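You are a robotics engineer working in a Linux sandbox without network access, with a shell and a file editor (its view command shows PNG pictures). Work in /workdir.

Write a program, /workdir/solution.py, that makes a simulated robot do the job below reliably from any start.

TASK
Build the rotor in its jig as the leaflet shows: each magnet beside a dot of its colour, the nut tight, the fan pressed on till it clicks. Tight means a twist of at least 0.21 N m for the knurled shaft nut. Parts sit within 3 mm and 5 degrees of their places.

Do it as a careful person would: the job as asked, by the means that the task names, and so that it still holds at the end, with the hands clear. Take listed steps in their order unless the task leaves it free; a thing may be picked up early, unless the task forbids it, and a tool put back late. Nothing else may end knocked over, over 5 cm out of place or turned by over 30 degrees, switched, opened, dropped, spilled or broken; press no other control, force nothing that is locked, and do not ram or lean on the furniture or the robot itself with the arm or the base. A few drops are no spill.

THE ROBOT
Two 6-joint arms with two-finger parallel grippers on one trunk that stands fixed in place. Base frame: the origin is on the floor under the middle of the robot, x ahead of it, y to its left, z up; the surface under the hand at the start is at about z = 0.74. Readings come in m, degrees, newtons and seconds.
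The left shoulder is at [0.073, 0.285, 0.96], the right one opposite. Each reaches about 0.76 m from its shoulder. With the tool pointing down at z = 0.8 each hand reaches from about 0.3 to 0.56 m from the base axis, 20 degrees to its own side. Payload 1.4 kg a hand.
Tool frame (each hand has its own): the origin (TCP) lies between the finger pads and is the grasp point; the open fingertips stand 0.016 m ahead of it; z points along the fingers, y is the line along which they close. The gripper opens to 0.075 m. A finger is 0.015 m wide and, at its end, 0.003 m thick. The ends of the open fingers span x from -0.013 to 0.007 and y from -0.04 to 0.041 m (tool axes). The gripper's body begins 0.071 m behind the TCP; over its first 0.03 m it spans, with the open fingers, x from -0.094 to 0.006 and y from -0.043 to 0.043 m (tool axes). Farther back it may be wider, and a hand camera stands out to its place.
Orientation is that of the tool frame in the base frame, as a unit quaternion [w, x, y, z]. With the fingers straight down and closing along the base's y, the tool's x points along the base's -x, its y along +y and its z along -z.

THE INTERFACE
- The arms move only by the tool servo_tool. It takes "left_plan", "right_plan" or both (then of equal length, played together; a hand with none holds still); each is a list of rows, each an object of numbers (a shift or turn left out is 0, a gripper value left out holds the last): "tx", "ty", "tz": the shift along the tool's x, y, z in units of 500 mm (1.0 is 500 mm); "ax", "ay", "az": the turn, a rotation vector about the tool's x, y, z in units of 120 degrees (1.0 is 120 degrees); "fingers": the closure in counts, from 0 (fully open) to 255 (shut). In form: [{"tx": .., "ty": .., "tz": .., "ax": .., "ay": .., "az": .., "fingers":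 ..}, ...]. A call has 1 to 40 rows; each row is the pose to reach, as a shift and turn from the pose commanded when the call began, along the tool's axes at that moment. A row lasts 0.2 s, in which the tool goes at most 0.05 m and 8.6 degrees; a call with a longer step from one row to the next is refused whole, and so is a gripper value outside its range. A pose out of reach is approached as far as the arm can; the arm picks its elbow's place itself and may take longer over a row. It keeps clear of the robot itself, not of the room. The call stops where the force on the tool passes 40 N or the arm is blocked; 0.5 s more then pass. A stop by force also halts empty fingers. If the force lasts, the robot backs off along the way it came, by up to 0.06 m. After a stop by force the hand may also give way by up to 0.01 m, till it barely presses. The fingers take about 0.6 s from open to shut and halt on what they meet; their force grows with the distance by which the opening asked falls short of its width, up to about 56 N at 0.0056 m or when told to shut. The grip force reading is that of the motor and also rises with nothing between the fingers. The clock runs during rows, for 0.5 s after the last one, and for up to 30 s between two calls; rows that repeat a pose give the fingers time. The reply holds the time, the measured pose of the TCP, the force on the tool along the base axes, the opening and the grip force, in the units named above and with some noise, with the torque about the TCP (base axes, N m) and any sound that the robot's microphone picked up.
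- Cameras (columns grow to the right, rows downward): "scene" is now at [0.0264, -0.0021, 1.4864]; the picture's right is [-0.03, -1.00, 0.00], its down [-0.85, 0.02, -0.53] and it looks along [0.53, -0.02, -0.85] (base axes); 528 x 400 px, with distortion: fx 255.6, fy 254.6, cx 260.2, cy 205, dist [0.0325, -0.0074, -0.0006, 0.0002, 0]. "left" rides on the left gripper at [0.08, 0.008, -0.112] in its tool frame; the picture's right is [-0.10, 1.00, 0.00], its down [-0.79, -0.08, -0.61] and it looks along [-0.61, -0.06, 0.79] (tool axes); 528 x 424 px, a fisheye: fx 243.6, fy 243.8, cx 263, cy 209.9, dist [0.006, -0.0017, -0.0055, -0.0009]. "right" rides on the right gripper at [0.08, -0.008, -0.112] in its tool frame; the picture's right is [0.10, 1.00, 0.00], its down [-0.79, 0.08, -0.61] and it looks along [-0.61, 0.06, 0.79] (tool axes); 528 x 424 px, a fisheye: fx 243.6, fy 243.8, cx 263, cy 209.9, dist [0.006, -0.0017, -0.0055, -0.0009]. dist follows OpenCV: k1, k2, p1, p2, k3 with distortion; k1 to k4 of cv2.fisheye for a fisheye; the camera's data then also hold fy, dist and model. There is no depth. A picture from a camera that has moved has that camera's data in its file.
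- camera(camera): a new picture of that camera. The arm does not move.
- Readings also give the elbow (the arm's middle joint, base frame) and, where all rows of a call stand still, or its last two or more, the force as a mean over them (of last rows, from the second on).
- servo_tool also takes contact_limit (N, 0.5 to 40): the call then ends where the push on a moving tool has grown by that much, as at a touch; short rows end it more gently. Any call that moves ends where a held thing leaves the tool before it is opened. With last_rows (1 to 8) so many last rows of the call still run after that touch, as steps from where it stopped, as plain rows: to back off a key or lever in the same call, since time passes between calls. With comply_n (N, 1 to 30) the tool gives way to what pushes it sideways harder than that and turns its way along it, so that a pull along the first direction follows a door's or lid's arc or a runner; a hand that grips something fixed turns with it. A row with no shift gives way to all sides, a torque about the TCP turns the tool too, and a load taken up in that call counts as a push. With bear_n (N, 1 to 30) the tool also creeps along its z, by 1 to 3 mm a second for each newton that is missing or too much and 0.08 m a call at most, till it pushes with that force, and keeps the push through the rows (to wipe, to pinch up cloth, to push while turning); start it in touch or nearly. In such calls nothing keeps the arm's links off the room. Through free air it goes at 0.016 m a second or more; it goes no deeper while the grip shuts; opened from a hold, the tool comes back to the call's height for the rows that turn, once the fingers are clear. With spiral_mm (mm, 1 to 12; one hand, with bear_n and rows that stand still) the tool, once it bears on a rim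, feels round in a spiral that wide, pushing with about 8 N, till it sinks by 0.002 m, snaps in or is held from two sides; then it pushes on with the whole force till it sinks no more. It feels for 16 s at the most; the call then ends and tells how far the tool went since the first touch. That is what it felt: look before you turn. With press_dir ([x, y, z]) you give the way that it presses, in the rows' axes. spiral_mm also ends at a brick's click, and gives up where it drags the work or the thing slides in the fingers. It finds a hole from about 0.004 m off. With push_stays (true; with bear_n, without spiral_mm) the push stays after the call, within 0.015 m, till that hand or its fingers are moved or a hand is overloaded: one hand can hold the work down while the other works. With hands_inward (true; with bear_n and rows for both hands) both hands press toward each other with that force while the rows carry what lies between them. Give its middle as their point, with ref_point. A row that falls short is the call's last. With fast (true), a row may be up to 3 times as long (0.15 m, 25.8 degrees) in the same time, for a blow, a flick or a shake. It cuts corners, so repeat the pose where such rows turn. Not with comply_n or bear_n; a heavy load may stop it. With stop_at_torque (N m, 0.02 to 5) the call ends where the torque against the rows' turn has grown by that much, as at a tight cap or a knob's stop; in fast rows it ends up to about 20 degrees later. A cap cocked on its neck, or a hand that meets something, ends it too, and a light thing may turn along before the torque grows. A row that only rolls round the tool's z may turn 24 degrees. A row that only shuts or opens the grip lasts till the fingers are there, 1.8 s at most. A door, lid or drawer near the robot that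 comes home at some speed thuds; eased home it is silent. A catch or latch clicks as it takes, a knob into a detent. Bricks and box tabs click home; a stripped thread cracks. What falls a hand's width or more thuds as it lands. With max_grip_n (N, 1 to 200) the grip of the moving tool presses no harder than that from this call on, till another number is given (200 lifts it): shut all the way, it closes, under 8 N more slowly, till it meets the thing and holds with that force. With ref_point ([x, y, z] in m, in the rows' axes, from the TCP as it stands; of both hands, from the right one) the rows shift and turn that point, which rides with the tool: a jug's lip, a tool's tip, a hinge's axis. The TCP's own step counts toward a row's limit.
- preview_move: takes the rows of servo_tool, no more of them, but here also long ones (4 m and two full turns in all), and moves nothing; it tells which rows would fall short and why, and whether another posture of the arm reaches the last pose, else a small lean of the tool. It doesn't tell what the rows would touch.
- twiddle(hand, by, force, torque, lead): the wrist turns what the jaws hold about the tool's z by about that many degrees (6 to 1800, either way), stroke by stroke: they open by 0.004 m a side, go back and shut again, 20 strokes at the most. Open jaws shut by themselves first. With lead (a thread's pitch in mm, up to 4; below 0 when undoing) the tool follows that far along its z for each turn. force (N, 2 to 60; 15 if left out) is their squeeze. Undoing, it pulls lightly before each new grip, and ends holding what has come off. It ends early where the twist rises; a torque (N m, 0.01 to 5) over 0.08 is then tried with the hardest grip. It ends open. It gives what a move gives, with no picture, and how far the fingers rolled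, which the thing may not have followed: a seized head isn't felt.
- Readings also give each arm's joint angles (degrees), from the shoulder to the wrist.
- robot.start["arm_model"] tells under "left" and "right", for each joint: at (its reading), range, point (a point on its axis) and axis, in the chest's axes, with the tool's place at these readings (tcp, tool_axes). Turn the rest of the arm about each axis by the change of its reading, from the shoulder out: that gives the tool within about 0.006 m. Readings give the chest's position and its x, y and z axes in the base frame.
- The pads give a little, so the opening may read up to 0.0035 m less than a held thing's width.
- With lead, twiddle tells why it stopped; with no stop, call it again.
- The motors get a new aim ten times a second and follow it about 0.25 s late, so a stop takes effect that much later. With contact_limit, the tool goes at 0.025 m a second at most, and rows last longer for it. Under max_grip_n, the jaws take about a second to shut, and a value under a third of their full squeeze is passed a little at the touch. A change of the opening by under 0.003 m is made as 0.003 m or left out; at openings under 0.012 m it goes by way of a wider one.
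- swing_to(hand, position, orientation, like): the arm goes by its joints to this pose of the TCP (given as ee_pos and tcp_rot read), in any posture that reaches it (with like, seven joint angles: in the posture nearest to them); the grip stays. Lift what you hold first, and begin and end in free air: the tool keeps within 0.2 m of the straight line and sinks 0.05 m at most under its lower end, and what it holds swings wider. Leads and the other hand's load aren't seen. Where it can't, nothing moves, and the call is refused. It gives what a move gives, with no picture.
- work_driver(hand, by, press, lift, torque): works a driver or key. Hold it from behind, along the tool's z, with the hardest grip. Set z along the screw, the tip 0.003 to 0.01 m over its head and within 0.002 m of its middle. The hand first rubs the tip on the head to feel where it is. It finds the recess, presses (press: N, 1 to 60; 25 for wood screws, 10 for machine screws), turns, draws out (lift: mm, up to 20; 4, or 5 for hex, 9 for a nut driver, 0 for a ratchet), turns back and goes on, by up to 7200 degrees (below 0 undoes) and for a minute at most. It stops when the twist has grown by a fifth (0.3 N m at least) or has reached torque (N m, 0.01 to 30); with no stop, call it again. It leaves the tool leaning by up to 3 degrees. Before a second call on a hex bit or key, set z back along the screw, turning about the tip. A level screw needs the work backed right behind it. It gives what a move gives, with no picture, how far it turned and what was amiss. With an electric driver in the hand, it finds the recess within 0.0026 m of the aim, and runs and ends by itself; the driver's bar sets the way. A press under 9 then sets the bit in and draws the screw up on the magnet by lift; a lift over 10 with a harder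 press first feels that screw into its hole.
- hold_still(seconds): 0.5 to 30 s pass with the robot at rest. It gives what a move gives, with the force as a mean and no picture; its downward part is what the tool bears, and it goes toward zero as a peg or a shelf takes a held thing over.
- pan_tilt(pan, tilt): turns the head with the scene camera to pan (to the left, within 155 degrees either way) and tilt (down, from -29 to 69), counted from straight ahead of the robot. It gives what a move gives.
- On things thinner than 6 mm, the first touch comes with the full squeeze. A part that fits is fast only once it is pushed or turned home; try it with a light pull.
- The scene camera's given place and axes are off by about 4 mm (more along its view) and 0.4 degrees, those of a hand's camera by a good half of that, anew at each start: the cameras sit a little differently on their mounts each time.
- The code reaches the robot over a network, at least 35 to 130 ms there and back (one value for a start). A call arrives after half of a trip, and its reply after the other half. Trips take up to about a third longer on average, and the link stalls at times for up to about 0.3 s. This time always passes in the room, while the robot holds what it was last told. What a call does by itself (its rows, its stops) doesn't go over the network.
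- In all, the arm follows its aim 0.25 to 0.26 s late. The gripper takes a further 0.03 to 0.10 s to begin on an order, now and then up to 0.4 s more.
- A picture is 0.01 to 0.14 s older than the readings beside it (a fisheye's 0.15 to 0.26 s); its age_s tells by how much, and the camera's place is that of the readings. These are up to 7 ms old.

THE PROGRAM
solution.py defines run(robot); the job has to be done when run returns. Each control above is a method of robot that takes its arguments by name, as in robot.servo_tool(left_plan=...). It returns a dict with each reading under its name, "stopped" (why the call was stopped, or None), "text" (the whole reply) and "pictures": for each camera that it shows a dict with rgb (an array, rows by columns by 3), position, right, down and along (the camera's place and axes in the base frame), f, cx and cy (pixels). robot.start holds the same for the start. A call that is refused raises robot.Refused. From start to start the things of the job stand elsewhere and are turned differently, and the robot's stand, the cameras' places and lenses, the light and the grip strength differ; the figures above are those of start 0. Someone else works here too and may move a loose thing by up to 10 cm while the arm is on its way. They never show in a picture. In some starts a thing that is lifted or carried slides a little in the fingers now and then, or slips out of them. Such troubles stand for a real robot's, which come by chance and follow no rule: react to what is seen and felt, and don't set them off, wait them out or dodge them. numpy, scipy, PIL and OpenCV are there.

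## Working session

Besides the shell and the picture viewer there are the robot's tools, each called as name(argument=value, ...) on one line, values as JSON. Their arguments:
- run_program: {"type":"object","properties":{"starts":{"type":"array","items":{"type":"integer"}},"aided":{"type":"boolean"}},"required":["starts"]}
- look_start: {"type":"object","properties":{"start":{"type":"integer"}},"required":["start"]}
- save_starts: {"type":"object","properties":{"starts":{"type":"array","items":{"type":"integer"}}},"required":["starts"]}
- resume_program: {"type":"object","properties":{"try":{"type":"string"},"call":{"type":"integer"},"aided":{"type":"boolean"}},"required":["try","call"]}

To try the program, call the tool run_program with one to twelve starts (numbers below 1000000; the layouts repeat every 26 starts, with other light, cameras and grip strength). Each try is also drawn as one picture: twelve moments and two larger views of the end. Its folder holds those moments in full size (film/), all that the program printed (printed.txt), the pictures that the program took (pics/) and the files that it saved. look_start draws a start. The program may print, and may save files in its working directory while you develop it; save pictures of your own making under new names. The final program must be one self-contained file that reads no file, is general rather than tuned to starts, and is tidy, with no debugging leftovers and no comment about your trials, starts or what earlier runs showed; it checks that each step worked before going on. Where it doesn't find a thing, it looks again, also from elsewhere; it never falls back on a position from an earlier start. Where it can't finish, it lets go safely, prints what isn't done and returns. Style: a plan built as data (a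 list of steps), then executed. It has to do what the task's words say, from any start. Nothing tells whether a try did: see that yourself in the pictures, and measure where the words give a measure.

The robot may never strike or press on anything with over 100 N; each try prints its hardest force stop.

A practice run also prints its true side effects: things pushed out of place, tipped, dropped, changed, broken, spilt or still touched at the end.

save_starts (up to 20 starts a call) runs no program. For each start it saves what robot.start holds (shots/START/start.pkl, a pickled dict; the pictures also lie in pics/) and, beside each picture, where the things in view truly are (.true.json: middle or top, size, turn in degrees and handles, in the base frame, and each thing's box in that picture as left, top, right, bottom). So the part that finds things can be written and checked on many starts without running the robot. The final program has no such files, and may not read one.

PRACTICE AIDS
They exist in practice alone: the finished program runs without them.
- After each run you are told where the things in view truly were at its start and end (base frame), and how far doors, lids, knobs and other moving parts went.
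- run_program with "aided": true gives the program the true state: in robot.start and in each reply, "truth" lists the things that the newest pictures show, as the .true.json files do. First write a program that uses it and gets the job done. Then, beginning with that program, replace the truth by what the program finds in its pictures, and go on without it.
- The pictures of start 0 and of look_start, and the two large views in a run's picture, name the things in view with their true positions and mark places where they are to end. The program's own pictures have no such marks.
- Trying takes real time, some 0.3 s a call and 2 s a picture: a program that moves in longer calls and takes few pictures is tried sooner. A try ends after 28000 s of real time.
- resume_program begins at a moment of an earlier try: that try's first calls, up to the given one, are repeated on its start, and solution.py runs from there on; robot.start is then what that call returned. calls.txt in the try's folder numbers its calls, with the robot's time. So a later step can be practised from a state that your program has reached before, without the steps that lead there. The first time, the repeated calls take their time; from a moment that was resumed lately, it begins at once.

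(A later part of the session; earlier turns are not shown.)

```bash
cd /workdir && wc -l src/*.py && cat src/a_geom.py src/b_vision.py
```

```text
  306 src/a_geom.py
  138 src/b_vision.py
  219 src/c_world.py
  116 src/d_find.py
  149 src/e_arm.py
  171 src/f_plan.py
  151 src/g_bench.py
  235 src/h_hands.py
  200 src/i_job.py
 1685 total
import copy
import time
from collections import namedtuple

import cv2
import numpy as np
from scipy.optimize import linear_sum_assignment
from scipy.spatial import ConvexHull
from scipy.spatial.transform import Rotation
from scipy.stats import siegelslopes

MM = 0.001
DEG = np.pi / 180
TABLE = 0.74
UP = np.array([0.0, 0.0, 1.0])
HANDS = ("left", "right")


# ---------------------------------------------------------------- poses

def unit(v):
    return v / (np.linalg.norm(v, axis=-1, keepdims=True) + 1e-12)


def wrap(angle):
    return (angle + np.pi) % (2 * np.pi) - np.pi


def turn(vector):
    return Rotation.from_rotvec(vector).as_matrix()


def pose(position, rotation=None):
    out = np.eye(4)
    out[:3, 3] = position
    if rotation is not None:
        out[:3, :3] = rotation
    return out


def upright(x, y, z, yaw=0.0):
    return pose([x, y, z], turn(UP * yaw))


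def inverse(T):
    return pose(-T[:3, 3] @ T[:3, :3], T[:3, :3].T)


def carry(T, points):
    return points @ T[:3, :3].T + T[:3, 3]


def nudged(T, step):
    """T shifted by step[:3] and turned about its own origin by step[3:], in the outer axes."""
    return pose(T[:3, 3] + step[:3], turn(step[3:]) @ T[:3, :3])


def shifted(T, shift):
    out = T.copy()
    out[..., :3, 3] += shift
    return out


def gap(T, goal):
    """The step with which nudged() takes T to goal."""
    return np.r_[goal[:3, 3] - T[:3, 3], Rotation.from_matrix(goal[:3, :3] @ T[:3, :3].T).as_rotvec()]


def swung(T, centre, angle):
    """T turned about the vertical through centre."""
    R = turn(UP * angle)
    return pose(centre + R @ (T[:3, 3] - centre), R @ T[:3, :3])


def yaw_of(T):
    return np.arctan2(T[1, 0] - T[0, 1], T[0, 0] + T[1, 1])


def tilt_of(T):
    return np.arccos(np.clip(T[2, 2], -1, 1))


def pointing(heading, pitch, roll=0.0):
    """Tool axes: the fingers swung up from straight down by pitch, toward heading."""
    return Rotation.from_euler("ZYZ", [heading, np.pi - pitch, roll]).as_matrix()


# ---------------------------------------------------------------- the arms' geometry

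SHOULDER = {"left": np.array([0.06, 0.3, 0.96]), "right": np.array([0.06, -0.3, 0.96])}
SIDE = {"left": 1, "right": -1}
SHOULDER_OUT, UPPER_ARM, FOREARM, ELBOW_SET = 0.02, 0.264, 0.245, 0.06
WRIST, HAND, CRANK = 0.074, 0.1663, 0.044
JOINT_RANGE = DEG * np.array([[-148, 148], [-88, 118], [2, 175], [-88, 88], [2, 178], [-118, 118]])
MOUNT = {"left": pose([0.0795, 0.0078, -0.1117], turn([-0.4962, -0.5476, 1.6017])),
         "right": pose([0.0795, -0.0078, -0.1126], turn([-0.5334, -0.4835, 1.4152]))}


def forward(hand, q):
    """The tool's pose at the joint angles q, with each joint's axis and a point on it."""
    R, p = np.eye(3), SHOULDER[hand]
    links = [((0, 0, 1), (SHOULDER_OUT, 0, 0), 0), ((0, 1, 0), (0, 0, UPPER_ARM), 0),
             ((0, 1, 0), (FOREARM, 0, ELBOW_SET), np.pi / 2), ((0, 1, 0), (WRIST, 0, 0), 0),
             ((0, 0, -1), (0, 0, 0), np.pi / 2), ((1, 0, 0), (HAND, 0, -CRANK), 0)]
    axes, points = [], []
    for angle, (axis, link, zero) in zip(q, links):
        axes.append(R @ axis)
        points.append(p)
        R = R @ cv2.Rodrigues(np.array(axis, float) * (angle - zero))[0]
        p = p + R @ link
    return pose(p, R @ np.array([[0, 0, 1], [0, 1, 0], [-1, 0, 0]])), np.array(axes), np.array(points)


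def joints_for(hand, T):
    """The joint angles for a tool pose or an array of them, and by how much the arm could stretch farther."""
    x, y, z, tcp = np.moveaxis(T[..., :3, :], (-1, -2), (0, 1))
    w = tcp - HAND * z - CRANK * x
    w = [w[i] - SHOULDER[hand][i] for i in range(3)]
    q1 = np.arctan2(w[1], w[0])
    c, s = np.cos(q1), np.sin(q1)
    dip = np.arctan2(-z[2], z[0] * c + z[1] * s)
    q5 = np.pi / 2 - np.arcsin(np.clip(z[1] * c - z[0] * s, -1, 1))
    under = -np.array([np.sin(dip) * c, np.sin(dip) * s, np.cos(dip)])
    out, high = np.hypot(w[0], w[1]) - SHOULDER_OUT - WRIST * np.cos(dip), w[2] + WRIST * np.sin(dip)
    fore, span = np.hypot(FOREARM, ELBOW_SET), np.hypot(out, high)
    bend = np.arccos(np.clip((span ** 2 - UPPER_ARM ** 2 - fore ** 2) / (2 * UPPER_ARM * fore), -1, 1))
    q2 = np.arctan2(out, high) - np.arctan2(fore * np.sin(bend), UPPER_ARM + fore * np.cos(bend))
    q3 = bend + np.arctan2(ELBOW_SET, FOREARM)
    q6 = np.arctan2(-(y * under).sum(0), (x * under).sum(0))
    return np.stack([q1, q2, q3, dip + np.pi / 2 - q2 - q3, q5, q6], -1), UPPER_ARM + fore - span


def ease_of_reach(hand, T):
    """Room to the nearest limit of the arm, in mm of stretch or degrees of a joint."""
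    q, slack = joints_for(hand, T)
    return np.minimum(slack / MM, np.minimum(q - JOINT_RANGE[:, 0], JOINT_RANGE[:, 1] - q).min(-1) / DEG)


# ---------------------------------------------------------------- shapes, given in mm

COLOURS = {
    "table": (42, 80, 60), "plate": (58, 60, 62), "plate side": (24, 28, 28), "brass": (142, 114, 42),
    "brass side": (62, 52, 14), "white": (215, 210, 200), "hole": (14, 14, 12), "ivory": (192, 184, 166),
    "ivory side": (145, 142, 124), "red": (165, 44, 42), "blue": (46, 66, 140), "iron": (88, 90, 96),
    "iron side": (22, 36, 31), "steel": (115, 119, 122), "steel side": (22, 38, 31), "orange": (175, 70, 30),
    "thread": (98, 103, 106), "chrome": (28, 56, 42), "finger": (50, 48, 46), "purple": (90, 70, 92),
    "brass hole": (34, 22, 2),
}
COLOUR_INDEX = {name: i for i, name in enumerate(COLOURS)}


def dotted(a, b, step):
    """Points along the line from a to b, with its direction at each."""
    n = int(np.linalg.norm(b - a) / step + 0.6)
    return np.c_[a + np.outer(np.arange(1, n + 1) / (n + 1), b - a), np.tile(unit(b - a), (n, 1))]


class Drum:
    """An upright cylinder; without a side colour it is a painted disc."""

    def __init__(self, radius, low, high, top, side=None, at=(0, 0), outline=True):
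        self.radius, self.low, self.high = radius * MM, low * MM, high * MM
        self.at, self.paint, self.outline = np.array(at) * MM, side is None, outline
        self.top, self.side = COLOUR_INDEX[top], COLOUR_INDEX[side or top]
        self.middle = np.r_[self.at, (self.low + self.high) / 2]
        self.bound = np.hypot(self.radius, (self.high - self.low) / 2)

    def raised(self, height):
        other = copy.copy(self)
        other.low, other.high, other.middle = self.low + height, self.high + height, self.middle + UP * height
        return other

    def hit(self, eye, rays):
        a, b = (self.low - eye[2]) / (rays[:, 2] + 1e-12), (self.high - eye[2]) / (rays[:, 2] + 1e-12)
        o, flat = eye[:2] - self.at, (rays[:, :2] ** 2).sum(1) + 1e-12
        middle = -(rays[:, :2] @ o) / flat
        square = middle ** 2 - (o @ o - self.radius ** 2) / flat
        half = np.sqrt(np.maximum(square, 0))
        near = np.maximum(np.minimum(a, b), middle - half)
        met = (square > 0) & (near > 0) & (near < np.minimum(np.maximum(a, b), middle + half))
        return np.where(met, near, np.inf), np.where(b > middle - half, np.where(b < a, self.top, self.side), self.side)

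    def edges(self, eye, step):
        a = np.linspace(0, 2 * np.pi, max(8, int(2 * np.pi * self.radius / step)), endpoint=False)
        rim = self.at + self.radius * np.c_[np.cos(a), np.sin(a)]
        found = [np.c_[rim, 0 * a + z, -np.sin(a), np.cos(a), 0 * a]
                 for z in ([self.high] if self.paint else [self.low, self.high])]
        if not self.paint:
            o = eye[:2] - self.at
            spread = np.arccos(min(1.0, self.radius / np.linalg.norm(o)))
            for angle in np.arctan2(o[1], o[0]) + np.array([spread, -spread]):
                xy = self.at + self.radius * np.array([np.cos(angle), np.sin(angle)])
                found.append(dotted(np.r_[xy, self.low], np.r_[xy, self.high], step))
        return np.vstack(found)

    def distance(self, points):
        out = np.linalg.norm(points[:, :2] - self.at, axis=1) - self.radius
        over = np.maximum(self.low - points[:, 2], points[:, 2] - self.high)
        return np.hypot(np.maximum(out, 0), np.maximum(over, 0)) + np.minimum(np.maximum(out, over), 0)


class Block:
    """The convex body between two quadrangles; without a side colour it is a painted patch."""

    def __init__(self, corners, top, side=None, outline=True):
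        self.corners, self.paint, self.outline = np.array(corners) * MM, side is None, outline
        planes = ConvexHull(self.corners).equations
        self.planes = planes[np.unique(planes.round(6) + 0.0, axis=0, return_index=True)[1]]
        self.colour = np.where(self.planes[:, 2] > 0.9, COLOUR_INDEX[top], COLOUR_INDEX[side or top])
        self.middle = self.corners.mean(0)
        self.bound = np.linalg.norm(self.corners - self.middle, axis=1).max()

    def raised(self, height):
        other = copy.copy(self)
        other.corners, other.middle = self.corners + UP * height, self.middle + UP * height
        other.planes = np.c_[self.planes[:, :3], self.planes[:, 3] - self.planes[:, 2] * height]
        return other

    def hit(self, eye, rays):
        slope = rays @ self.planes[:, :3].T + 1e-12
        t = -(self.planes[:, :3] @ eye + self.planes[:, 3]) / slope
        entering = np.where(slope < 0, t, -np.inf)
        near = entering.max(1)
        met = (near > 0) & (near < np.where(slope > 0, t, np.inf).min(1))
        return np.where(met, near, np.inf), self.colour[entering.argmax(1)]

    def edges(self, eye, step):
        pairs = [(4 + i, 4 + (i + 1) % 4) for i in range(4)]
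        if not self.paint:
            pairs += [(i, (i + 1) % 4) for i in range(4)] + [(i, i + 4) for i in range(4)]
        return np.vstack([dotted(self.corners[a], self.corners[b], step) for a, b in pairs])

    def distance(self, points):
        return (points @ self.planes[:, :3].T + self.planes[:, 3]).max(1)


def box(half, low, high, top, side=None, at=(0, 0), yaw=0.0, outline=True):
    plan = np.array([(1, 1), (-1, 1), (-1, -1), (1, -1)]) * half @ turn(UP * yaw)[:2, :2].T + at
    return Block([(*xy, z) for z in (low, high) for xy in plan], top, side, outline)


def disc(radius, z, colour, at=(0, 0)):
    return Drum(radius, z, z + 0.02, colour, at=at)


def patch(half, z, colour, at, yaw=0.0):
    return box(half, z, z + 0.04, colour, at=at, yaw=yaw)


def polar(radius, angle):
    return radius * np.array([np.cos(angle), np.sin(angle)])


# ---------------------------------------------------------------- the things; a white mark lies on a thing's -x

SLOT_RADIUS, DOT_RADIUS = 20.7, 12.6
SLOTS = [np.pi + k * np.pi / 3 for k in range(6)]
POCKETS = [(x, y) for y in (-24, 24) for x in (-47, 0, 47)]
POCKET_FLOOR = 5 * MM


def slot_shape(slot, colour):
    return patch((2.85, 8.55), 32 if colour == "hole" else 32.05, colour, polar(SLOT_RADIUS, SLOTS[slot]), SLOTS[slot])


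def core_shapes(dots):
    """The core's body, its six slots, their dots, its bore and its mark."""
    return [Drum(28, 0, 32, "iron", "iron side"), *(slot_shape(slot, "hole") for slot in range(6)),
            *(disc(3.5, 32, colour, polar(DOT_RADIUS, angle)) for angle, colour in zip(SLOTS, dots)),
            disc(6.4, 32, "hole"), patch((1.7, 4), 32, "white", (-7.3, 0))]


def finger_shapes(side):
    """A finger whose pad lies in y = 0, as slices of (z, front x, back x, thickness)."""
    slices = [(15.6, 5.9, -3.7, 2.8), (7.5, 6.5, -12, 4), (-4.5, 7, -20.7, 5.2), (-18.5, 7.6, -29.3, 8.4),
              (-32.5, 8.2, -46, 14), (-46.5, 8.8, -64, 19), (-60, 10, -94, 27)]
    rings = [[(front, 0, z), (front, side * thick, z), (back, side * thick * 0.6, z), (back, 0, z)]
             for z, front, back, thick in slices]
    return [Block(rings[i + 1] + rings[i], "finger", "finger", outline=i < 4) for i in range(len(rings) - 1)]


SHAPES = {
    "jig": [box((49.8, 60), 0, 10.6, "plate", "plate side"), Drum(21.5, 10.6, 37.5, "brass", "brass side"),
            disc(6.2, 37.5, "brass hole"), patch((7.8, 2.2), 37.5, "white", (-13.2, 0)),
            patch((4.75, 40.7), 10.6, "white", (-37.1, 0))],
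    "stand": [box((35, 35), 0, 6.5, "ivory", "ivory side"), Drum(15.7, 6.5, 28, "ivory", "ivory side"),
              disc(6.5, 28, "hole")],
    "holder": [box((72, 42), 0, 4.5, "ivory", "ivory side")]
    + [box((11, 5.5), 4.5, 15, "ivory", "ivory side", at, outline=False) for at in POCKETS],
    "shaft": [Drum(27, 32, 36.5, "brass", "brass side"), Drum(6, 0, 32, "chrome", "chrome", outline=False),
              Drum(6, 36.5, 73, "brass", "brass", outline=False), Drum(6, 73, 96, "thread", "thread"),
              Drum(4.8, 96, 114, "thread", "chrome"), patch((9.8, 2.05), 36.5, "white", (-16.6, 0))],
    "core": core_shapes(["red", "blue"] * 3),
    "red": [box((2.3, 7.9), 0.3, 31.7, "red", "red")],
    "blue": [box((2.3, 7.9), 0.3, 31.7, "blue", "blue")],
    "ring": [Drum(27, 0, 3.7, "brass", "brass side"), Drum(14, 3.7, 13, "brass", "brass side"), disc(6.6, 13, "brass hole")],
    "nut": [Drum(14, 0, 12, "steel", "steel side"), disc(6.2, 12, "hole")],
    "fan": [Drum(27, 0, 15, "orange", "orange")],
    "rotor": [],
    "leaflet": [Block([(x + lean, y, z) for lean, z in ((-8, 0), (145, 255))
                       for x, y in ((0, -210), (0, 210), (10, 210), (10, -210))], "white", "white", outline=False)],
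}
FINGERS = {side: finger_shapes(side) for side in (1, -1)}
PALM = [box((54, 46), -95, -55, "finger", "finger", (-42, 0), outline=False),
        Drum(32, -220, -95, "finger", "finger", (-44, 0), outline=False)]
CAMERA_ARM = [box((14, 21), -136, -106, "finger", "finger", (86, 0)), box((44, 9), -128, -114, "finger", "finger", (32, 0))]


# ---------------------------------------------------------------- pictures

def features(rgb):
    """Log brightness and two log colour ratios, whose steps don't depend on gain or cast."""
    mix = np.float32([[0.25, 1, 0.4], [0.35, -1, 0.4], [0.15, 0, -0.8]])
    return np.log(np.asarray(rgb, np.float32) + 14) @ mix


PALETTE = features(list(COLOURS.values()))
GAMMA = 1.9


class Picture:
    def __init__(self, data):
        self.rgb = np.asarray(data["rgb"], np.float32)
        self.f, self.scale = data["f"], np.array([data["f"], data.get("fy", data["f"])])
        self.centre, self.dist = np.array([data["cx"], data["cy"]]), np.array(data["dist"], float)
        self.fisheye = data["model"] == "fisheye"
        axes = np.array([data["right"], data["down"], data["along"]], float).T
        self.told = pose(data["position"], Rotation.from_matrix(axes).as_matrix())

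    def pixels(self, v):
        """Where directions, given in the camera's axes, fall in the picture."""
        k, x, y, z = self.dist, v[..., 0], v[..., 1], v[..., 2]
        if self.fisheye:
            r = np.hypot(x, y) + 1e-12
            t = np.arctan2(r, z)
            t2 = np.minimum(t * t, 1.5)
            s = t * (1 + t2 * (k[0] + t2 * (k[1] + t2 * (k[2] + t2 * k[3])))) / r
            x, y = x * s, y * s
        else:
            x, y = x / np.maximum(z, 1e-3), y / np.maximum(z, 1e-3)
            r2 = np.minimum(x * x + y * y, 3.0)
            s = 1 + r2 * (k[0] + r2 * (k[1] + r2 * k[4]))
            x, y = (x * s + 2 * k[2] * x * y + k[3] * (r2 + 2 * x * x),
                    y * s + k[2] * (r2 + 2 * y * y) + 2 * k[3] * x * y)
        return np.stack([x, y], -1) * self.scale + self.centre

    def directions(self, uv):
        n = (np.asarray(uv, float).reshape(-1, 1, 2) - self.centre) / self.scale
        undo = cv2.fisheye.undistortPoints if self.fisheye else cv2.undistortPoints
        n = undo(n, np.eye(3), self.dist)[:, 0]
        return unit(np.c_[n, np.ones(len(n))])

    def holds(self, uv):
        inside = ((uv > 4) & (uv < np.array(self.rgb.shape[1::-1]) - 5)).all(-1)
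        return inside & (np.linalg.norm(uv - self.centre, axis=-1) < (1.03 * self.f if self.fisheye else np.inf))

    def sample(self, v, image=None):
        uv = self.pixels(v).astype(np.float32)
        return cv2.remap(self.rgb if image is None else image, uv[..., 0], uv[..., 1], cv2.INTER_LINEAR,
                         borderMode=cv2.BORDER_REPLICATE)


def cast(scene, eye, rays):
    """Depth, colour and owner of what each ray meets in a scene of (shapes, pose) bodies."""
    depth, colour, owner = np.full(len(rays), np.inf), np.zeros(len(rays), int), np.full(len(rays), -1)
    for k, (shapes, T) in enumerate(scene):
        o, d = (eye - T[:3, 3]) @ T[:3, :3], rays @ T[:3, :3]
        for shape in shapes:
            to = shape.middle - o
            near = np.flatnonzero(to @ to - (d @ to) ** 2 < shape.bound ** 2)
            if len(near):
                t, c = shape.hit(o, d[near])
                first = t < depth[near]
                depth[near[first]], colour[near[first]], owner[near[first]] = t[first], c[first], k
    return depth, colour, owner


class Outline:
    """Points on the edges that a camera should see, with the colour step expected across each."""

    def __init__(self, scene, picture, camera, bodies, spacing=3.5):
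        self.picture, self.camera, eye = picture, camera, camera[:3, 3]
        found = [np.zeros((0, 7))]
        for k in bodies:
            shapes, T = scene[k]
            local = (eye - T[:3, 3]) @ T[:3, :3]
            step = np.linalg.norm(local - shapes[0].middle) * spacing / picture.f
            e = np.vstack([shape.edges(local, step) for shape in shapes if shape.outline])
            found.append(np.c_[carry(T, e[:, :3]), e[:, 3:] @ T[:3, :3].T, np.full(len(e), k)])
        e = np.vstack(found)
        e = e[picture.holds(picture.pixels((e[:, :3] - eye) @ camera[:3, :3])) & (e[:, 2] > TABLE + 1.5 * MM)]
        distance = np.linalg.norm(e[:, :3] - eye, axis=1)
        ray = (e[:, :3] - eye) / distance[:, None]
        normal = unit(np.cross(ray, e[:, 3:6]))
        beside = [unit(ray + s * normal / picture.f) for s in (-1, 0, 1)]
        depth, colour, _ = (a.reshape(3, -1) for a in cast(scene, eye, np.vstack(beside)))
        step = PALETTE[colour[2]] - PALETTE[colour[0]]
        shown = (depth[1] > distance - 1.2 * MM) & (depth.min(0) > distance - 12 * MM)
        keep = shown & (np.linalg.norm(step, axis=1) > 0.2)
        self.point, self.body, self.step = e[keep, :3], e[keep, 6].astype(int), step[keep]
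        self.ray, self.normal, self.distance = ray[keep], normal[keep], distance[keep]

    def likeness(self, change):
        """How well rows of colour changes resemble each point's expected step; where hues differ, shade hardly counts."""
        weight = np.ones_like(self.step)
        weight[:, 0] = np.clip(2.2 - 3 * np.linalg.norm(self.step[:, 1:], axis=1), 0.2, 1)
        step, change = self.step * weight, change * weight[:, None]
        size = np.linalg.norm(step, axis=1)[:, None]
        way = (step / size)[:, None]
        along = (change * way).sum(-1)
        return np.clip((along - 0.7 * np.linalg.norm(change - along[..., None] * way, axis=-1)) / size, 0, None)

    def measure(self, reach):
        """For each point the offset in pixels to the best edge within reach, and that edge's quality."""
        s = np.arange(-reach - 2, reach + 2.01, 0.5)
        rays = self.ray[:, None] + self.normal[:, None] * (s / self.picture.f)[:, None]
        rgb = self.picture.sample(rays @ self.camera[:3, :3])
        F = features(rgb)
        like = self.likeness(F[:, 4:] - F[:, :-4])
        peak = (like[:, 1:-1] >= like[:, :-2]) & (like[:, 1:-1] > like[:, 2:])
        merit = peak * np.minimum(like[:, 1:-1], 0.6) * np.exp(-0.5 * (s[3:-3] / reach) ** 2)
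        row, at = np.arange(len(rgb))[:, None], merit.argmax(1)[:, None] + 3
        light = rgb ** GAMMA
        level = (light * unit(light[row, at + 3] - light[row, at - 3])).sum(-1)
        slope, window = np.gradient(level, axis=1), np.arange(-2, 3)
        at = np.clip(at - 2 + slope[row, at + window].argmax(1)[:, None], 2, len(s) - 3)
        weight = np.maximum(slope[row, at + window] - 0.3 * slope[row, at], 0) + 1e-6
        return (weight * s[at + window]).sum(1) / weight.sum(1), merit.max(1)

    def scores(self, moves, blur):
        """The mean likeness of the outline after each of several rigid moves in the room."""
        image = cv2.GaussianBlur(features(self.picture.rgb), (0, 0), blur)
        across = self.normal * (self.distance * (0.4 + 1.1 * blur) / self.picture.f)[:, None]
        out = []
        for chunk in np.array_split(moves, len(moves) // 500 + 1):
            M = inverse(self.camera) @ chunk
            a, b = (self.picture.sample(np.tensordot(p, M[:, :3, :3], (1, 2)) + M[:, :3, 3], image)
                    for p in (self.point - across, self.point + across))
            out.append(np.minimum(self.likeness(b - a), 0.4).mean(0))
        return np.concatenate(out) / 0.4

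    def lever(self, centre):
        """Pixels by which the points move across their edges per step of a body turning about centre."""
        return np.c_[self.normal, np.cross(self.point - centre, self.normal)] * (self.picture.f / self.distance)[:, None]
```

```bash
cd /workdir && cat src/c_world.py src/d_find.py
```

```text
# ---------------------------------------------------------------- what is known about the room

def spread(x, y, z, tip_x, tip_y, yaw):
    """Standard deviations of a pose, given in mm and degrees."""
    return np.r_[np.array([x, y, z]) * MM, np.array([tip_x, tip_y, yaw]) * DEG]


PLAY = DEG * np.array([0.1, 0.1, 0.12, 0.15, 0.15, 0.15])
CREEP = spread(0.05, 0.05, 0, 0, 0, 0.1)
FAIR_SHARE, GOOD_SHARE = 0.33, 0.47


class Thing:
    """A rigid thing, whose pose is counted from the base or from the hand that holds it."""

    def __init__(self, kind, states):
        self.kind, self.shapes, self.states = kind, SHAPES[kind], states
        self.base, self.hand = np.eye(4), None


class World:
    """A Kalman filter over the errors of the joints and cameras and over the poses of all things."""

    def __init__(self):
        self.mean, self.cover, self.things, self.spare = np.zeros(0), np.zeros((0, 0)), [], []
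        self.offset = {hand: self.allot([2 * DEG] * 6) for hand in HANDS}
        self.sag = {hand: self.allot([0, 3 * DEG, 3 * DEG, 3 * DEG, 0, 0] + np.full(6, 1e-4)) for hand in HANDS}
        self.play = {hand: self.allot(PLAY) for hand in HANDS}
        self.mount = {hand: self.allot(spread(2, 1.5, 2.5, 0.2, 0.2, 0.2)) for hand in HANDS}
        self.head = self.allot(spread(3, 3, 4, 0.4, 0.4, 0.4))
        self.joints, self.width = {}, {}

    def allot(self, sigma):
        first = len(self.mean)
        self.mean = np.r_[self.mean, np.zeros(6)]
        self.cover = np.pad(self.cover, (0, 6))
        self.cover[first:, first:] = np.diag(np.square(sigma))
        return slice(first, first + 6)

    def add(self, kind, T, sigma):
        thing = Thing(kind, self.spare.pop() if self.spare else self.allot(sigma))
        self.things.append(thing)
        self.put(thing, T, sigma)
        return thing

    def remove(self, thing):
        """Give up a thing; the next one to be added gets its states."""
        self.things.remove(thing)
        self.spare.append(thing.states)

    def put(self, thing, T, sigma, hand=None, about=None):
        """Forget where a thing was: it is now at T, and rides with hand if one is named."""
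        thing.hand, thing.base = hand, inverse(self.tool(hand)) @ T if hand else T
        self.mean[thing.states], self.cover[thing.states], self.cover[:, thing.states] = 0, 0, 0
        self.doubt(thing, sigma, about)

    def doubt(self, thing, sigma, about=None):
        """Allow for an unknown move of a thing, along and about the axes of the pose about."""
        if about is not None and thing.hand:
            about = inverse(self.tool(thing.hand)) @ about
        about = pose(thing.base[:3, 3]) if about is None else about
        root = np.kron(np.eye(2), about[:3, :3])
        root[:3, 3:] = np.cross(about[:3, :3].T, thing.base[:3, 3] - about[:3, 3]).T
        self.cover[thing.states, thing.states] += root * np.square(sigma) @ root.T

    def loosen(self, states, sigma):
        self.cover[states, states] += np.diag(np.square(sigma))

    def note(self, hand, reading):
        """Take in a new reading of the tool's pose; the play of a joint is forgotten as it turns."""
        q = joints_for(hand, reading)[0]
        travel = np.abs(q - self.joints.get(hand, q))
        kept = np.exp(-(travel + 0.3 * travel.mean()) / (8 * DEG))
        play = self.play[hand]
        self.mean[play] *= kept
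        self.cover[play] *= kept[:, None]
        self.cover[:, play] *= kept
        self.loosen(play, PLAY * np.sqrt(1 - kept ** 2))
        self.joints[hand] = q

    def slope(self, hand, q):
        """How the true joint angles exceed the read ones, per unit of each state."""
        T, axes, points = forward(hand, q)
        weight = np.cross(carry(T, np.array([-0.044, 0, -0.11])) - points, -UP)
        out = np.zeros((6, len(self.mean)))
        out[:, self.offset[hand]] = out[:, self.play[hand]] = np.eye(6)
        out[:, self.sag[hand]] = np.diag((weight * axes).sum(1))
        return out

    def reading_for(self, hand, T):
        """The pose that the arm reads when its tool truly is at T."""
        q = joints_for(hand, T)[0]
        return forward(hand, q - self.slope(hand, q) @ self.mean)[0]

    def place(self, hand, base, states, x):
        """The pose of something at the states x, and its steps per unit of each state."""
        T, J, axes = base if states is None else nudged(base, x[states]), np.zeros((6, len(x))), np.eye(3)
        if hand:
            slope = self.slope(hand, self.joints[hand])
            tool, joint_axes, points = forward(hand, self.joints[hand] + slope @ x)
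            T, axes = tool @ T, tool[:3, :3]
            J = np.c_[np.cross(joint_axes, T[:3, 3] - points), joint_axes].T @ slope
        if states is not None:
            J[:, states] = np.kron(np.eye(2), axes)
        return T, J

    def tool(self, hand):
        return self.place(hand, np.eye(4), None, self.mean)[0]

    def pose(self, thing):
        return self.place(thing.hand, thing.base, thing.states, self.mean)[0]

    def camera(self, name, picture, x):
        if name == "scene":
            return self.place(None, picture.told, self.head, x)
        return self.place(name, MOUNT[name], self.mount[name], x)

    def bodies(self, x):
        """Shapes, pose and steps of all things, and then of each hand's two fingers and palm."""
        out = [(thing.shapes, *self.place(thing.hand, thing.base, thing.states, x)) for thing in self.things]
        for hand in HANDS:
            for shapes, side in ((FINGERS[1], 1), (FINGERS[-1], -1), (PALM, 0)):
                out.append((shapes, *self.place(hand, pose([0, side * self.width[hand] / 2, 0]), None, x)))
        return out

    def scene(self):
        return [body[:2] for body in self.bodies(self.mean)]

    def standing(self, *but):
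        return [(thing.shapes, thing.base) for thing in self.things if not thing.hand and thing not in but]

    def view(self, name, picture):
        return View(picture, self.camera(name, picture, self.mean)[0])

    def outline(self, name, picture, chosen, x):
        """The outline of the chosen bodies, and the pixels by which it moves per unit of each state."""
        bodies, (camera, steps) = self.bodies(x), self.camera(name, picture, x)
        outline = Outline([body[:2] for body in bodies], picture, camera, chosen)
        J = -outline.lever(camera[:3, 3]) @ steps
        for k in chosen:
            mine = outline.body == k
            J[mine] += outline.lever(bodies[k][1][:3, 3])[mine] @ bodies[k][2]
        return outline, J

    def search(self, name, picture, chosen, x, cover):
        """Draw likely states at random, ever nearer the best so far, till the outline lies on edges."""
        outline, J = self.outline(name, picture, chosen, x)
        if len(J) < 12:
            return x
        values, vectors = np.linalg.eigh(cover)
        root = vectors * np.sqrt(np.maximum(values, 0))
        values, ways = np.linalg.eigh((J @ root).T @ (J @ root) / len(J))
        root, pixels = root @ ways[:, :-7:-1], np.sqrt(np.maximum(values[:-7:-1], 1e-12))
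        width, random = 1.3 * pixels, np.random.default_rng(0)
        bodies, (camera, steps) = self.bodies(x), self.camera(name, picture, x)
        centre, own = bodies[chosen[0]][1][:3, 3], bodies[chosen[0]][2] * (len(chosen) == 1)
        relative = own - np.r_[steps[:3] + np.cross(steps[3:].T, centre - camera[:3, 3]).T, steps[3:]]
        best = np.zeros((1, 6))
        while width[0] > 1.2:
            draws = np.repeat(best, 3000 // len(best) if width[0] > 6 else 600 // len(best), 0)
            draws[1:] += random.normal(size=draws[1:].shape) * width / pixels
            step = draws @ (relative @ root).T
            pivot = camera[:3, 3] if len(chosen) > 1 else centre
            moves = np.tile(np.eye(4), (len(step), 1, 1))
            moves[:, :3, :3] = turn(step[:, 3:])
            moves[:, :3, 3] = step[:, :3] + np.cross(step[:, 3:], pivot - centre) + pivot - moves[:, :3, :3] @ pivot
            score = outline.scores(moves, np.clip(width[0] / 5, 0.8, 3)) - 0.002 * (draws ** 2).sum(1)
            best, width = draws[np.argsort(-score)[:6]], np.minimum(width, width[0] / 3.5)
        return x + root @ best[0]

    def refine(self, name, picture, chosen, x, reaches):
        """Fit the states to the edges near the outline; gives them, their covariance and each body's share met."""
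        prior = np.linalg.inv(self.cover)
        for reach in reaches:
            outline, J = self.outline(name, picture, chosen, x)
            if not len(J):
                return self.mean, self.cover, {}
            offset, quality = outline.measure(reach)
            count = np.bincount(outline.body)[outline.body]
            trust, step = (quality > 0.15) / (0.3 + count / 150), np.zeros(len(x))
            for scale in (1.0, 0.5, 0.25, 0.25):
                weight = trust / (1 + ((offset - J @ step) / (scale * reach)) ** 2)
                info = prior + J.T @ (J * weight[:, None])
                step = np.linalg.solve(info, J.T @ (weight * offset) + prior @ (self.mean - x))
            x = x + step
        met = (quality > 0.15) & (np.abs(offset - J @ step) < 0.9)
        shares = {k: met[outline.body == k].mean() for k in chosen if (outline.body == k).sum() >= 10}
        return x, np.linalg.inv(info), shares

    def observe(self, name, picture, fingers=False):
        """Learn from a picture. Gives, for each thing in view, the share of its outline that was met."""
        if name != "scene":
            self.note(name, picture.told @ inverse(MOUNT[name]))
        for thing in self.things:
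            self.loosen(thing.states, CREEP)
        eye = self.camera(name, picture, self.mean)[0][:3, 3]
        near = [k for k, thing in enumerate(self.things) if thing.kind != "leaflet"
                and np.linalg.norm(self.pose(thing)[:3, 3] - eye) < (1.5 if name == "scene" else 0.5)]
        steady = sorted((k for k in near if not self.things[k].hand), key=lambda k: self.things[k].kind != "jig")
        x = self.search(name, picture, steady, self.mean, self.cover) if len(steady) > 1 else self.mean
        for k in near:
            own = np.zeros_like(self.cover)
            states = self.things[k].states
            own[states, states] = self.cover[states, states]
            if np.trace(own[states, states][:3, :3]) > (0.8 * MM) ** 2 or self.things[k].hand:
                x = self.search(name, picture, [k], x, own)
        if fingers:
            first = len(self.things) + 3 * HANDS.index(name)
            near += [first, first + 1]
        x, cover, shares = self.refine(name, picture, near, x, (8, 5, 3, 2) if fingers else (4, 3, 2))
        good = [k for k in shares if shares[k] > FAIR_SHARE]
        if len(good) < len(shares):
            x, cover, _ = self.refine(name, picture, good, x, (2,))
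        self.mean, self.cover = x, (cover + cover.T) / 2
        for thing in self.things:
            thing.base, self.mean[thing.states] = nudged(thing.base, x[thing.states]), 0
        return {self.things[k]: share for k, share in shares.items() if k < len(self.things)}


# ---------------------------------------------------------------- finding things in a picture

BENCH = np.array([[0.22, -0.58], [0.92, 0.58]])
LOOKS = {kind: (SHAPES[kind], [0]) for kind in ("jig", "stand", "fan", "ring", "nut")}
LOOKS.update({colour: (SHAPES[colour], DEG * np.arange(0, 180, 15)) for colour in ("red", "blue")})
LOOKS["core"] = ([Drum(28, 0, 32, "iron", "iron side"), disc(24, 32, "plate"), disc(17, 32.1, "iron"),
                  disc(6.4, 32.2, "hole")], [0])
LOOKS["shaft"] = (SHAPES["shaft"][:-1], [0])
LOOKS["holder"] = (SHAPES["holder"] + [box((8, 2.5), 15, 37, "purple", "purple", at, outline=False) for at in POCKETS],
                   DEG * np.arange(-174, 1, 6))


class View:
    """A picture from a known place, with the spot on the bench that lies behind each pixel."""

    def __init__(self, picture, camera):
        self.picture, self.camera, self.eye = picture, camera, camera[:3, 3]
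        uv = np.dstack(np.meshgrid(*map(np.arange, picture.rgb.shape[1::-1])))
        self.rays = (picture.directions(uv) @ camera[:3, :3].T).reshape(picture.rgb.shape)
        self.ground = self.level(self.rays, TABLE)
        self.bench = ((self.ground > BENCH[0]) & (self.ground < BENCH[1])).all(-1) & picture.holds(uv)
        self.colours = features(picture.rgb)
        green = self.bench & (self.colours[..., 1] < -0.25)
        self.colours -= np.median(self.colours[green], axis=0) if green.any() else PALETTE[0]

    def level(self, rays, z):
        return self.eye[:2] + rays[..., :2] * (z - self.eye[2]) / np.minimum(rays[..., 2:], -1e-6)

    def pixel(self, points):
        return self.picture.pixels((points - self.eye) @ self.camera[:3, :3])

    def window(self, shapes, T, margin):
        """The rows and columns that hold a body."""
        corners = np.array([s.middle + s.bound * way for s in shapes for way in np.r_[np.eye(3), -np.eye(3)]])
        uv = self.pixel(carry(T, corners))
        low, high = np.maximum(uv.min(0) - margin, 0).astype(int), np.maximum(uv.max(0) + margin + 1, 0).astype(int)
        return slice(low[1], high[1]), slice(low[0], high[0])

    def render(self, scene, window):
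        """The colours, less the bench's, and the owners that a scene would give in a window."""
        rays = self.rays[window]
        _, colour, owner = cast(scene, self.eye, rays.reshape(-1, 3))
        return (PALETTE - PALETTE[0])[colour].reshape(rays.shape), owner.reshape(rays.shape[:2])

    def blank(self, scene):
        """Paint over what is already explained."""
        hidden = self.render(scene, np.s_[:, :])[1] >= 0
        self.colours[(cv2.dilate(hidden.astype(np.uint8), np.ones((3, 3))) > 0) | ~self.bench] = 0

    def leaflet(self):
        """The leaflet's pose, from the lower edge of the largest bright patch."""
        bright = (self.bench & (self.colours[..., 0] > 0.45)).astype(np.uint8)
        _, labels, stats, _ = cv2.connectedComponentsWithStats(bright)
        sheet = labels == 1 + stats[1:, cv2.CC_STAT_AREA].argmax()
        columns = np.flatnonzero(sheet.any(0))
        x, y = self.ground[len(sheet) - 1 - sheet[::-1, columns].argmax(0), columns].T
        slope, start = siegelslopes(x, y)
        ends = y[np.abs(start + slope * y - x) < 10 * MM]
        middle = (ends.min() + ends.max()) / 2
        return upright(start + slope * middle, middle, TABLE, -np.arctan(slope))

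    def patches(self):
        """Middle and half size, in pixels, of each patch that isn't of the bench's colour."""
        odd = self.bench & (np.linalg.norm(cv2.blur(self.colours, (2, 2)) * [0.7, 1, 0.7], axis=-1) > 0.33)
        joined = cv2.morphologyEx(odd.astype(np.uint8), cv2.MORPH_CLOSE, np.ones((3, 3)))
        _, _, stats, _ = cv2.connectedComponentsWithStats(joined)
        return [(s[:2] + s[2:4] // 2, s[2:4] // 2) for s in stats[1:] if s[4] >= 12]

    def match(self, shapes, T, reach):
        """Slide the looks of a body over the picture; gives the best likeness and the pose there."""
        rows, columns = self.window(shapes, T, 3)
        template, owner = self.render([(shapes, T)], (rows, columns))
        if not (owner >= 0).any():
            return 0.0, T
        template = cv2.GaussianBlur(template, (0, 0), 0.8)
        mask = cv2.dilate((owner >= 0).astype(np.float32), np.ones((5, 5)))
        padded = np.pad(self.colours, ((reach[1],) * 2, (reach[0],) * 2, (0, 0)))
        area = padded[rows.start:, columns.start:][:len(mask) + 2 * reach[1], :mask.shape[1] + 2 * reach[0]]
        own = (template ** 2).sum()
        energy = cv2.matchTemplate((area ** 2).sum(-1), mask, cv2.TM_CCORR)
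        likeness = 2 * cv2.matchTemplate(area, template, cv2.TM_CCORR) / (own + energy)
        _, best, _, at = cv2.minMaxLoc(likeness)
        middle = carry(T, shapes[0].middle)
        ray = self.picture.directions(self.pixel(middle) + at - reach)[0] @ self.camera[:3, :3].T
        return best, shifted(T, np.r_[self.level(ray, middle[2]) - middle[:2], 0])

    def find(self, kinds):
        """The likeness and pose of one thing of each kind, no two of them in the same place."""
        places, fits = [], []
        for (u, v), half in self.patches():
            for k, kind in enumerate(kinds):
                shapes, yaws = LOOKS[kind]
                likeness, T = max((self.match(shapes, upright(*self.ground[v, u], TABLE, yaw), half + 6)
                                   for yaw in yaws), key=lambda fit: fit[0])
                at = self.pixel(carry(T, shapes[0].middle))
                place = next((i for i, other in enumerate(places) if np.linalg.norm(at - other) < 7), len(places))
                places[place:place + 1] = [at]
                fits.append((likeness, k, place, T))
        table = {(k, place): (likeness, T) for likeness, k, place, T in sorted(fits, key=lambda fit: fit[0])}
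        worth = [[table.get((k, place), [0])[0] for place in range(len(places) + len(kinds))] for k in range(len(kinds))]
        return {kinds[k]: table.get((k, place), (0, None)) for k, place in zip(*linear_sum_assignment(worth, True))}

    def choose(self, scenes, window):
        """For each of several scenes, how badly it explains the pixels on which they differ."""
        looks = np.array([cv2.GaussianBlur(self.render(scene, window)[0], (0, 0), 0.7) for scene in scenes])
        differ = looks.std(0).sum(-1) > 0.02
        error = self.colours[window][differ] - looks[:, differ]
        error -= np.median(error, axis=(0, 1))
        return np.minimum((error ** 2).sum(-1), 1.5).sum(1)

    def redness(self, points):
        """Above 0.4 on red paint and below -0.4 on blue."""
        rgb = self.picture.sample(((points - self.eye) @ self.camera[:3, :3])[None])[0] + 14
        return np.log(rgb[:, 0] / rgb[:, 2])
```

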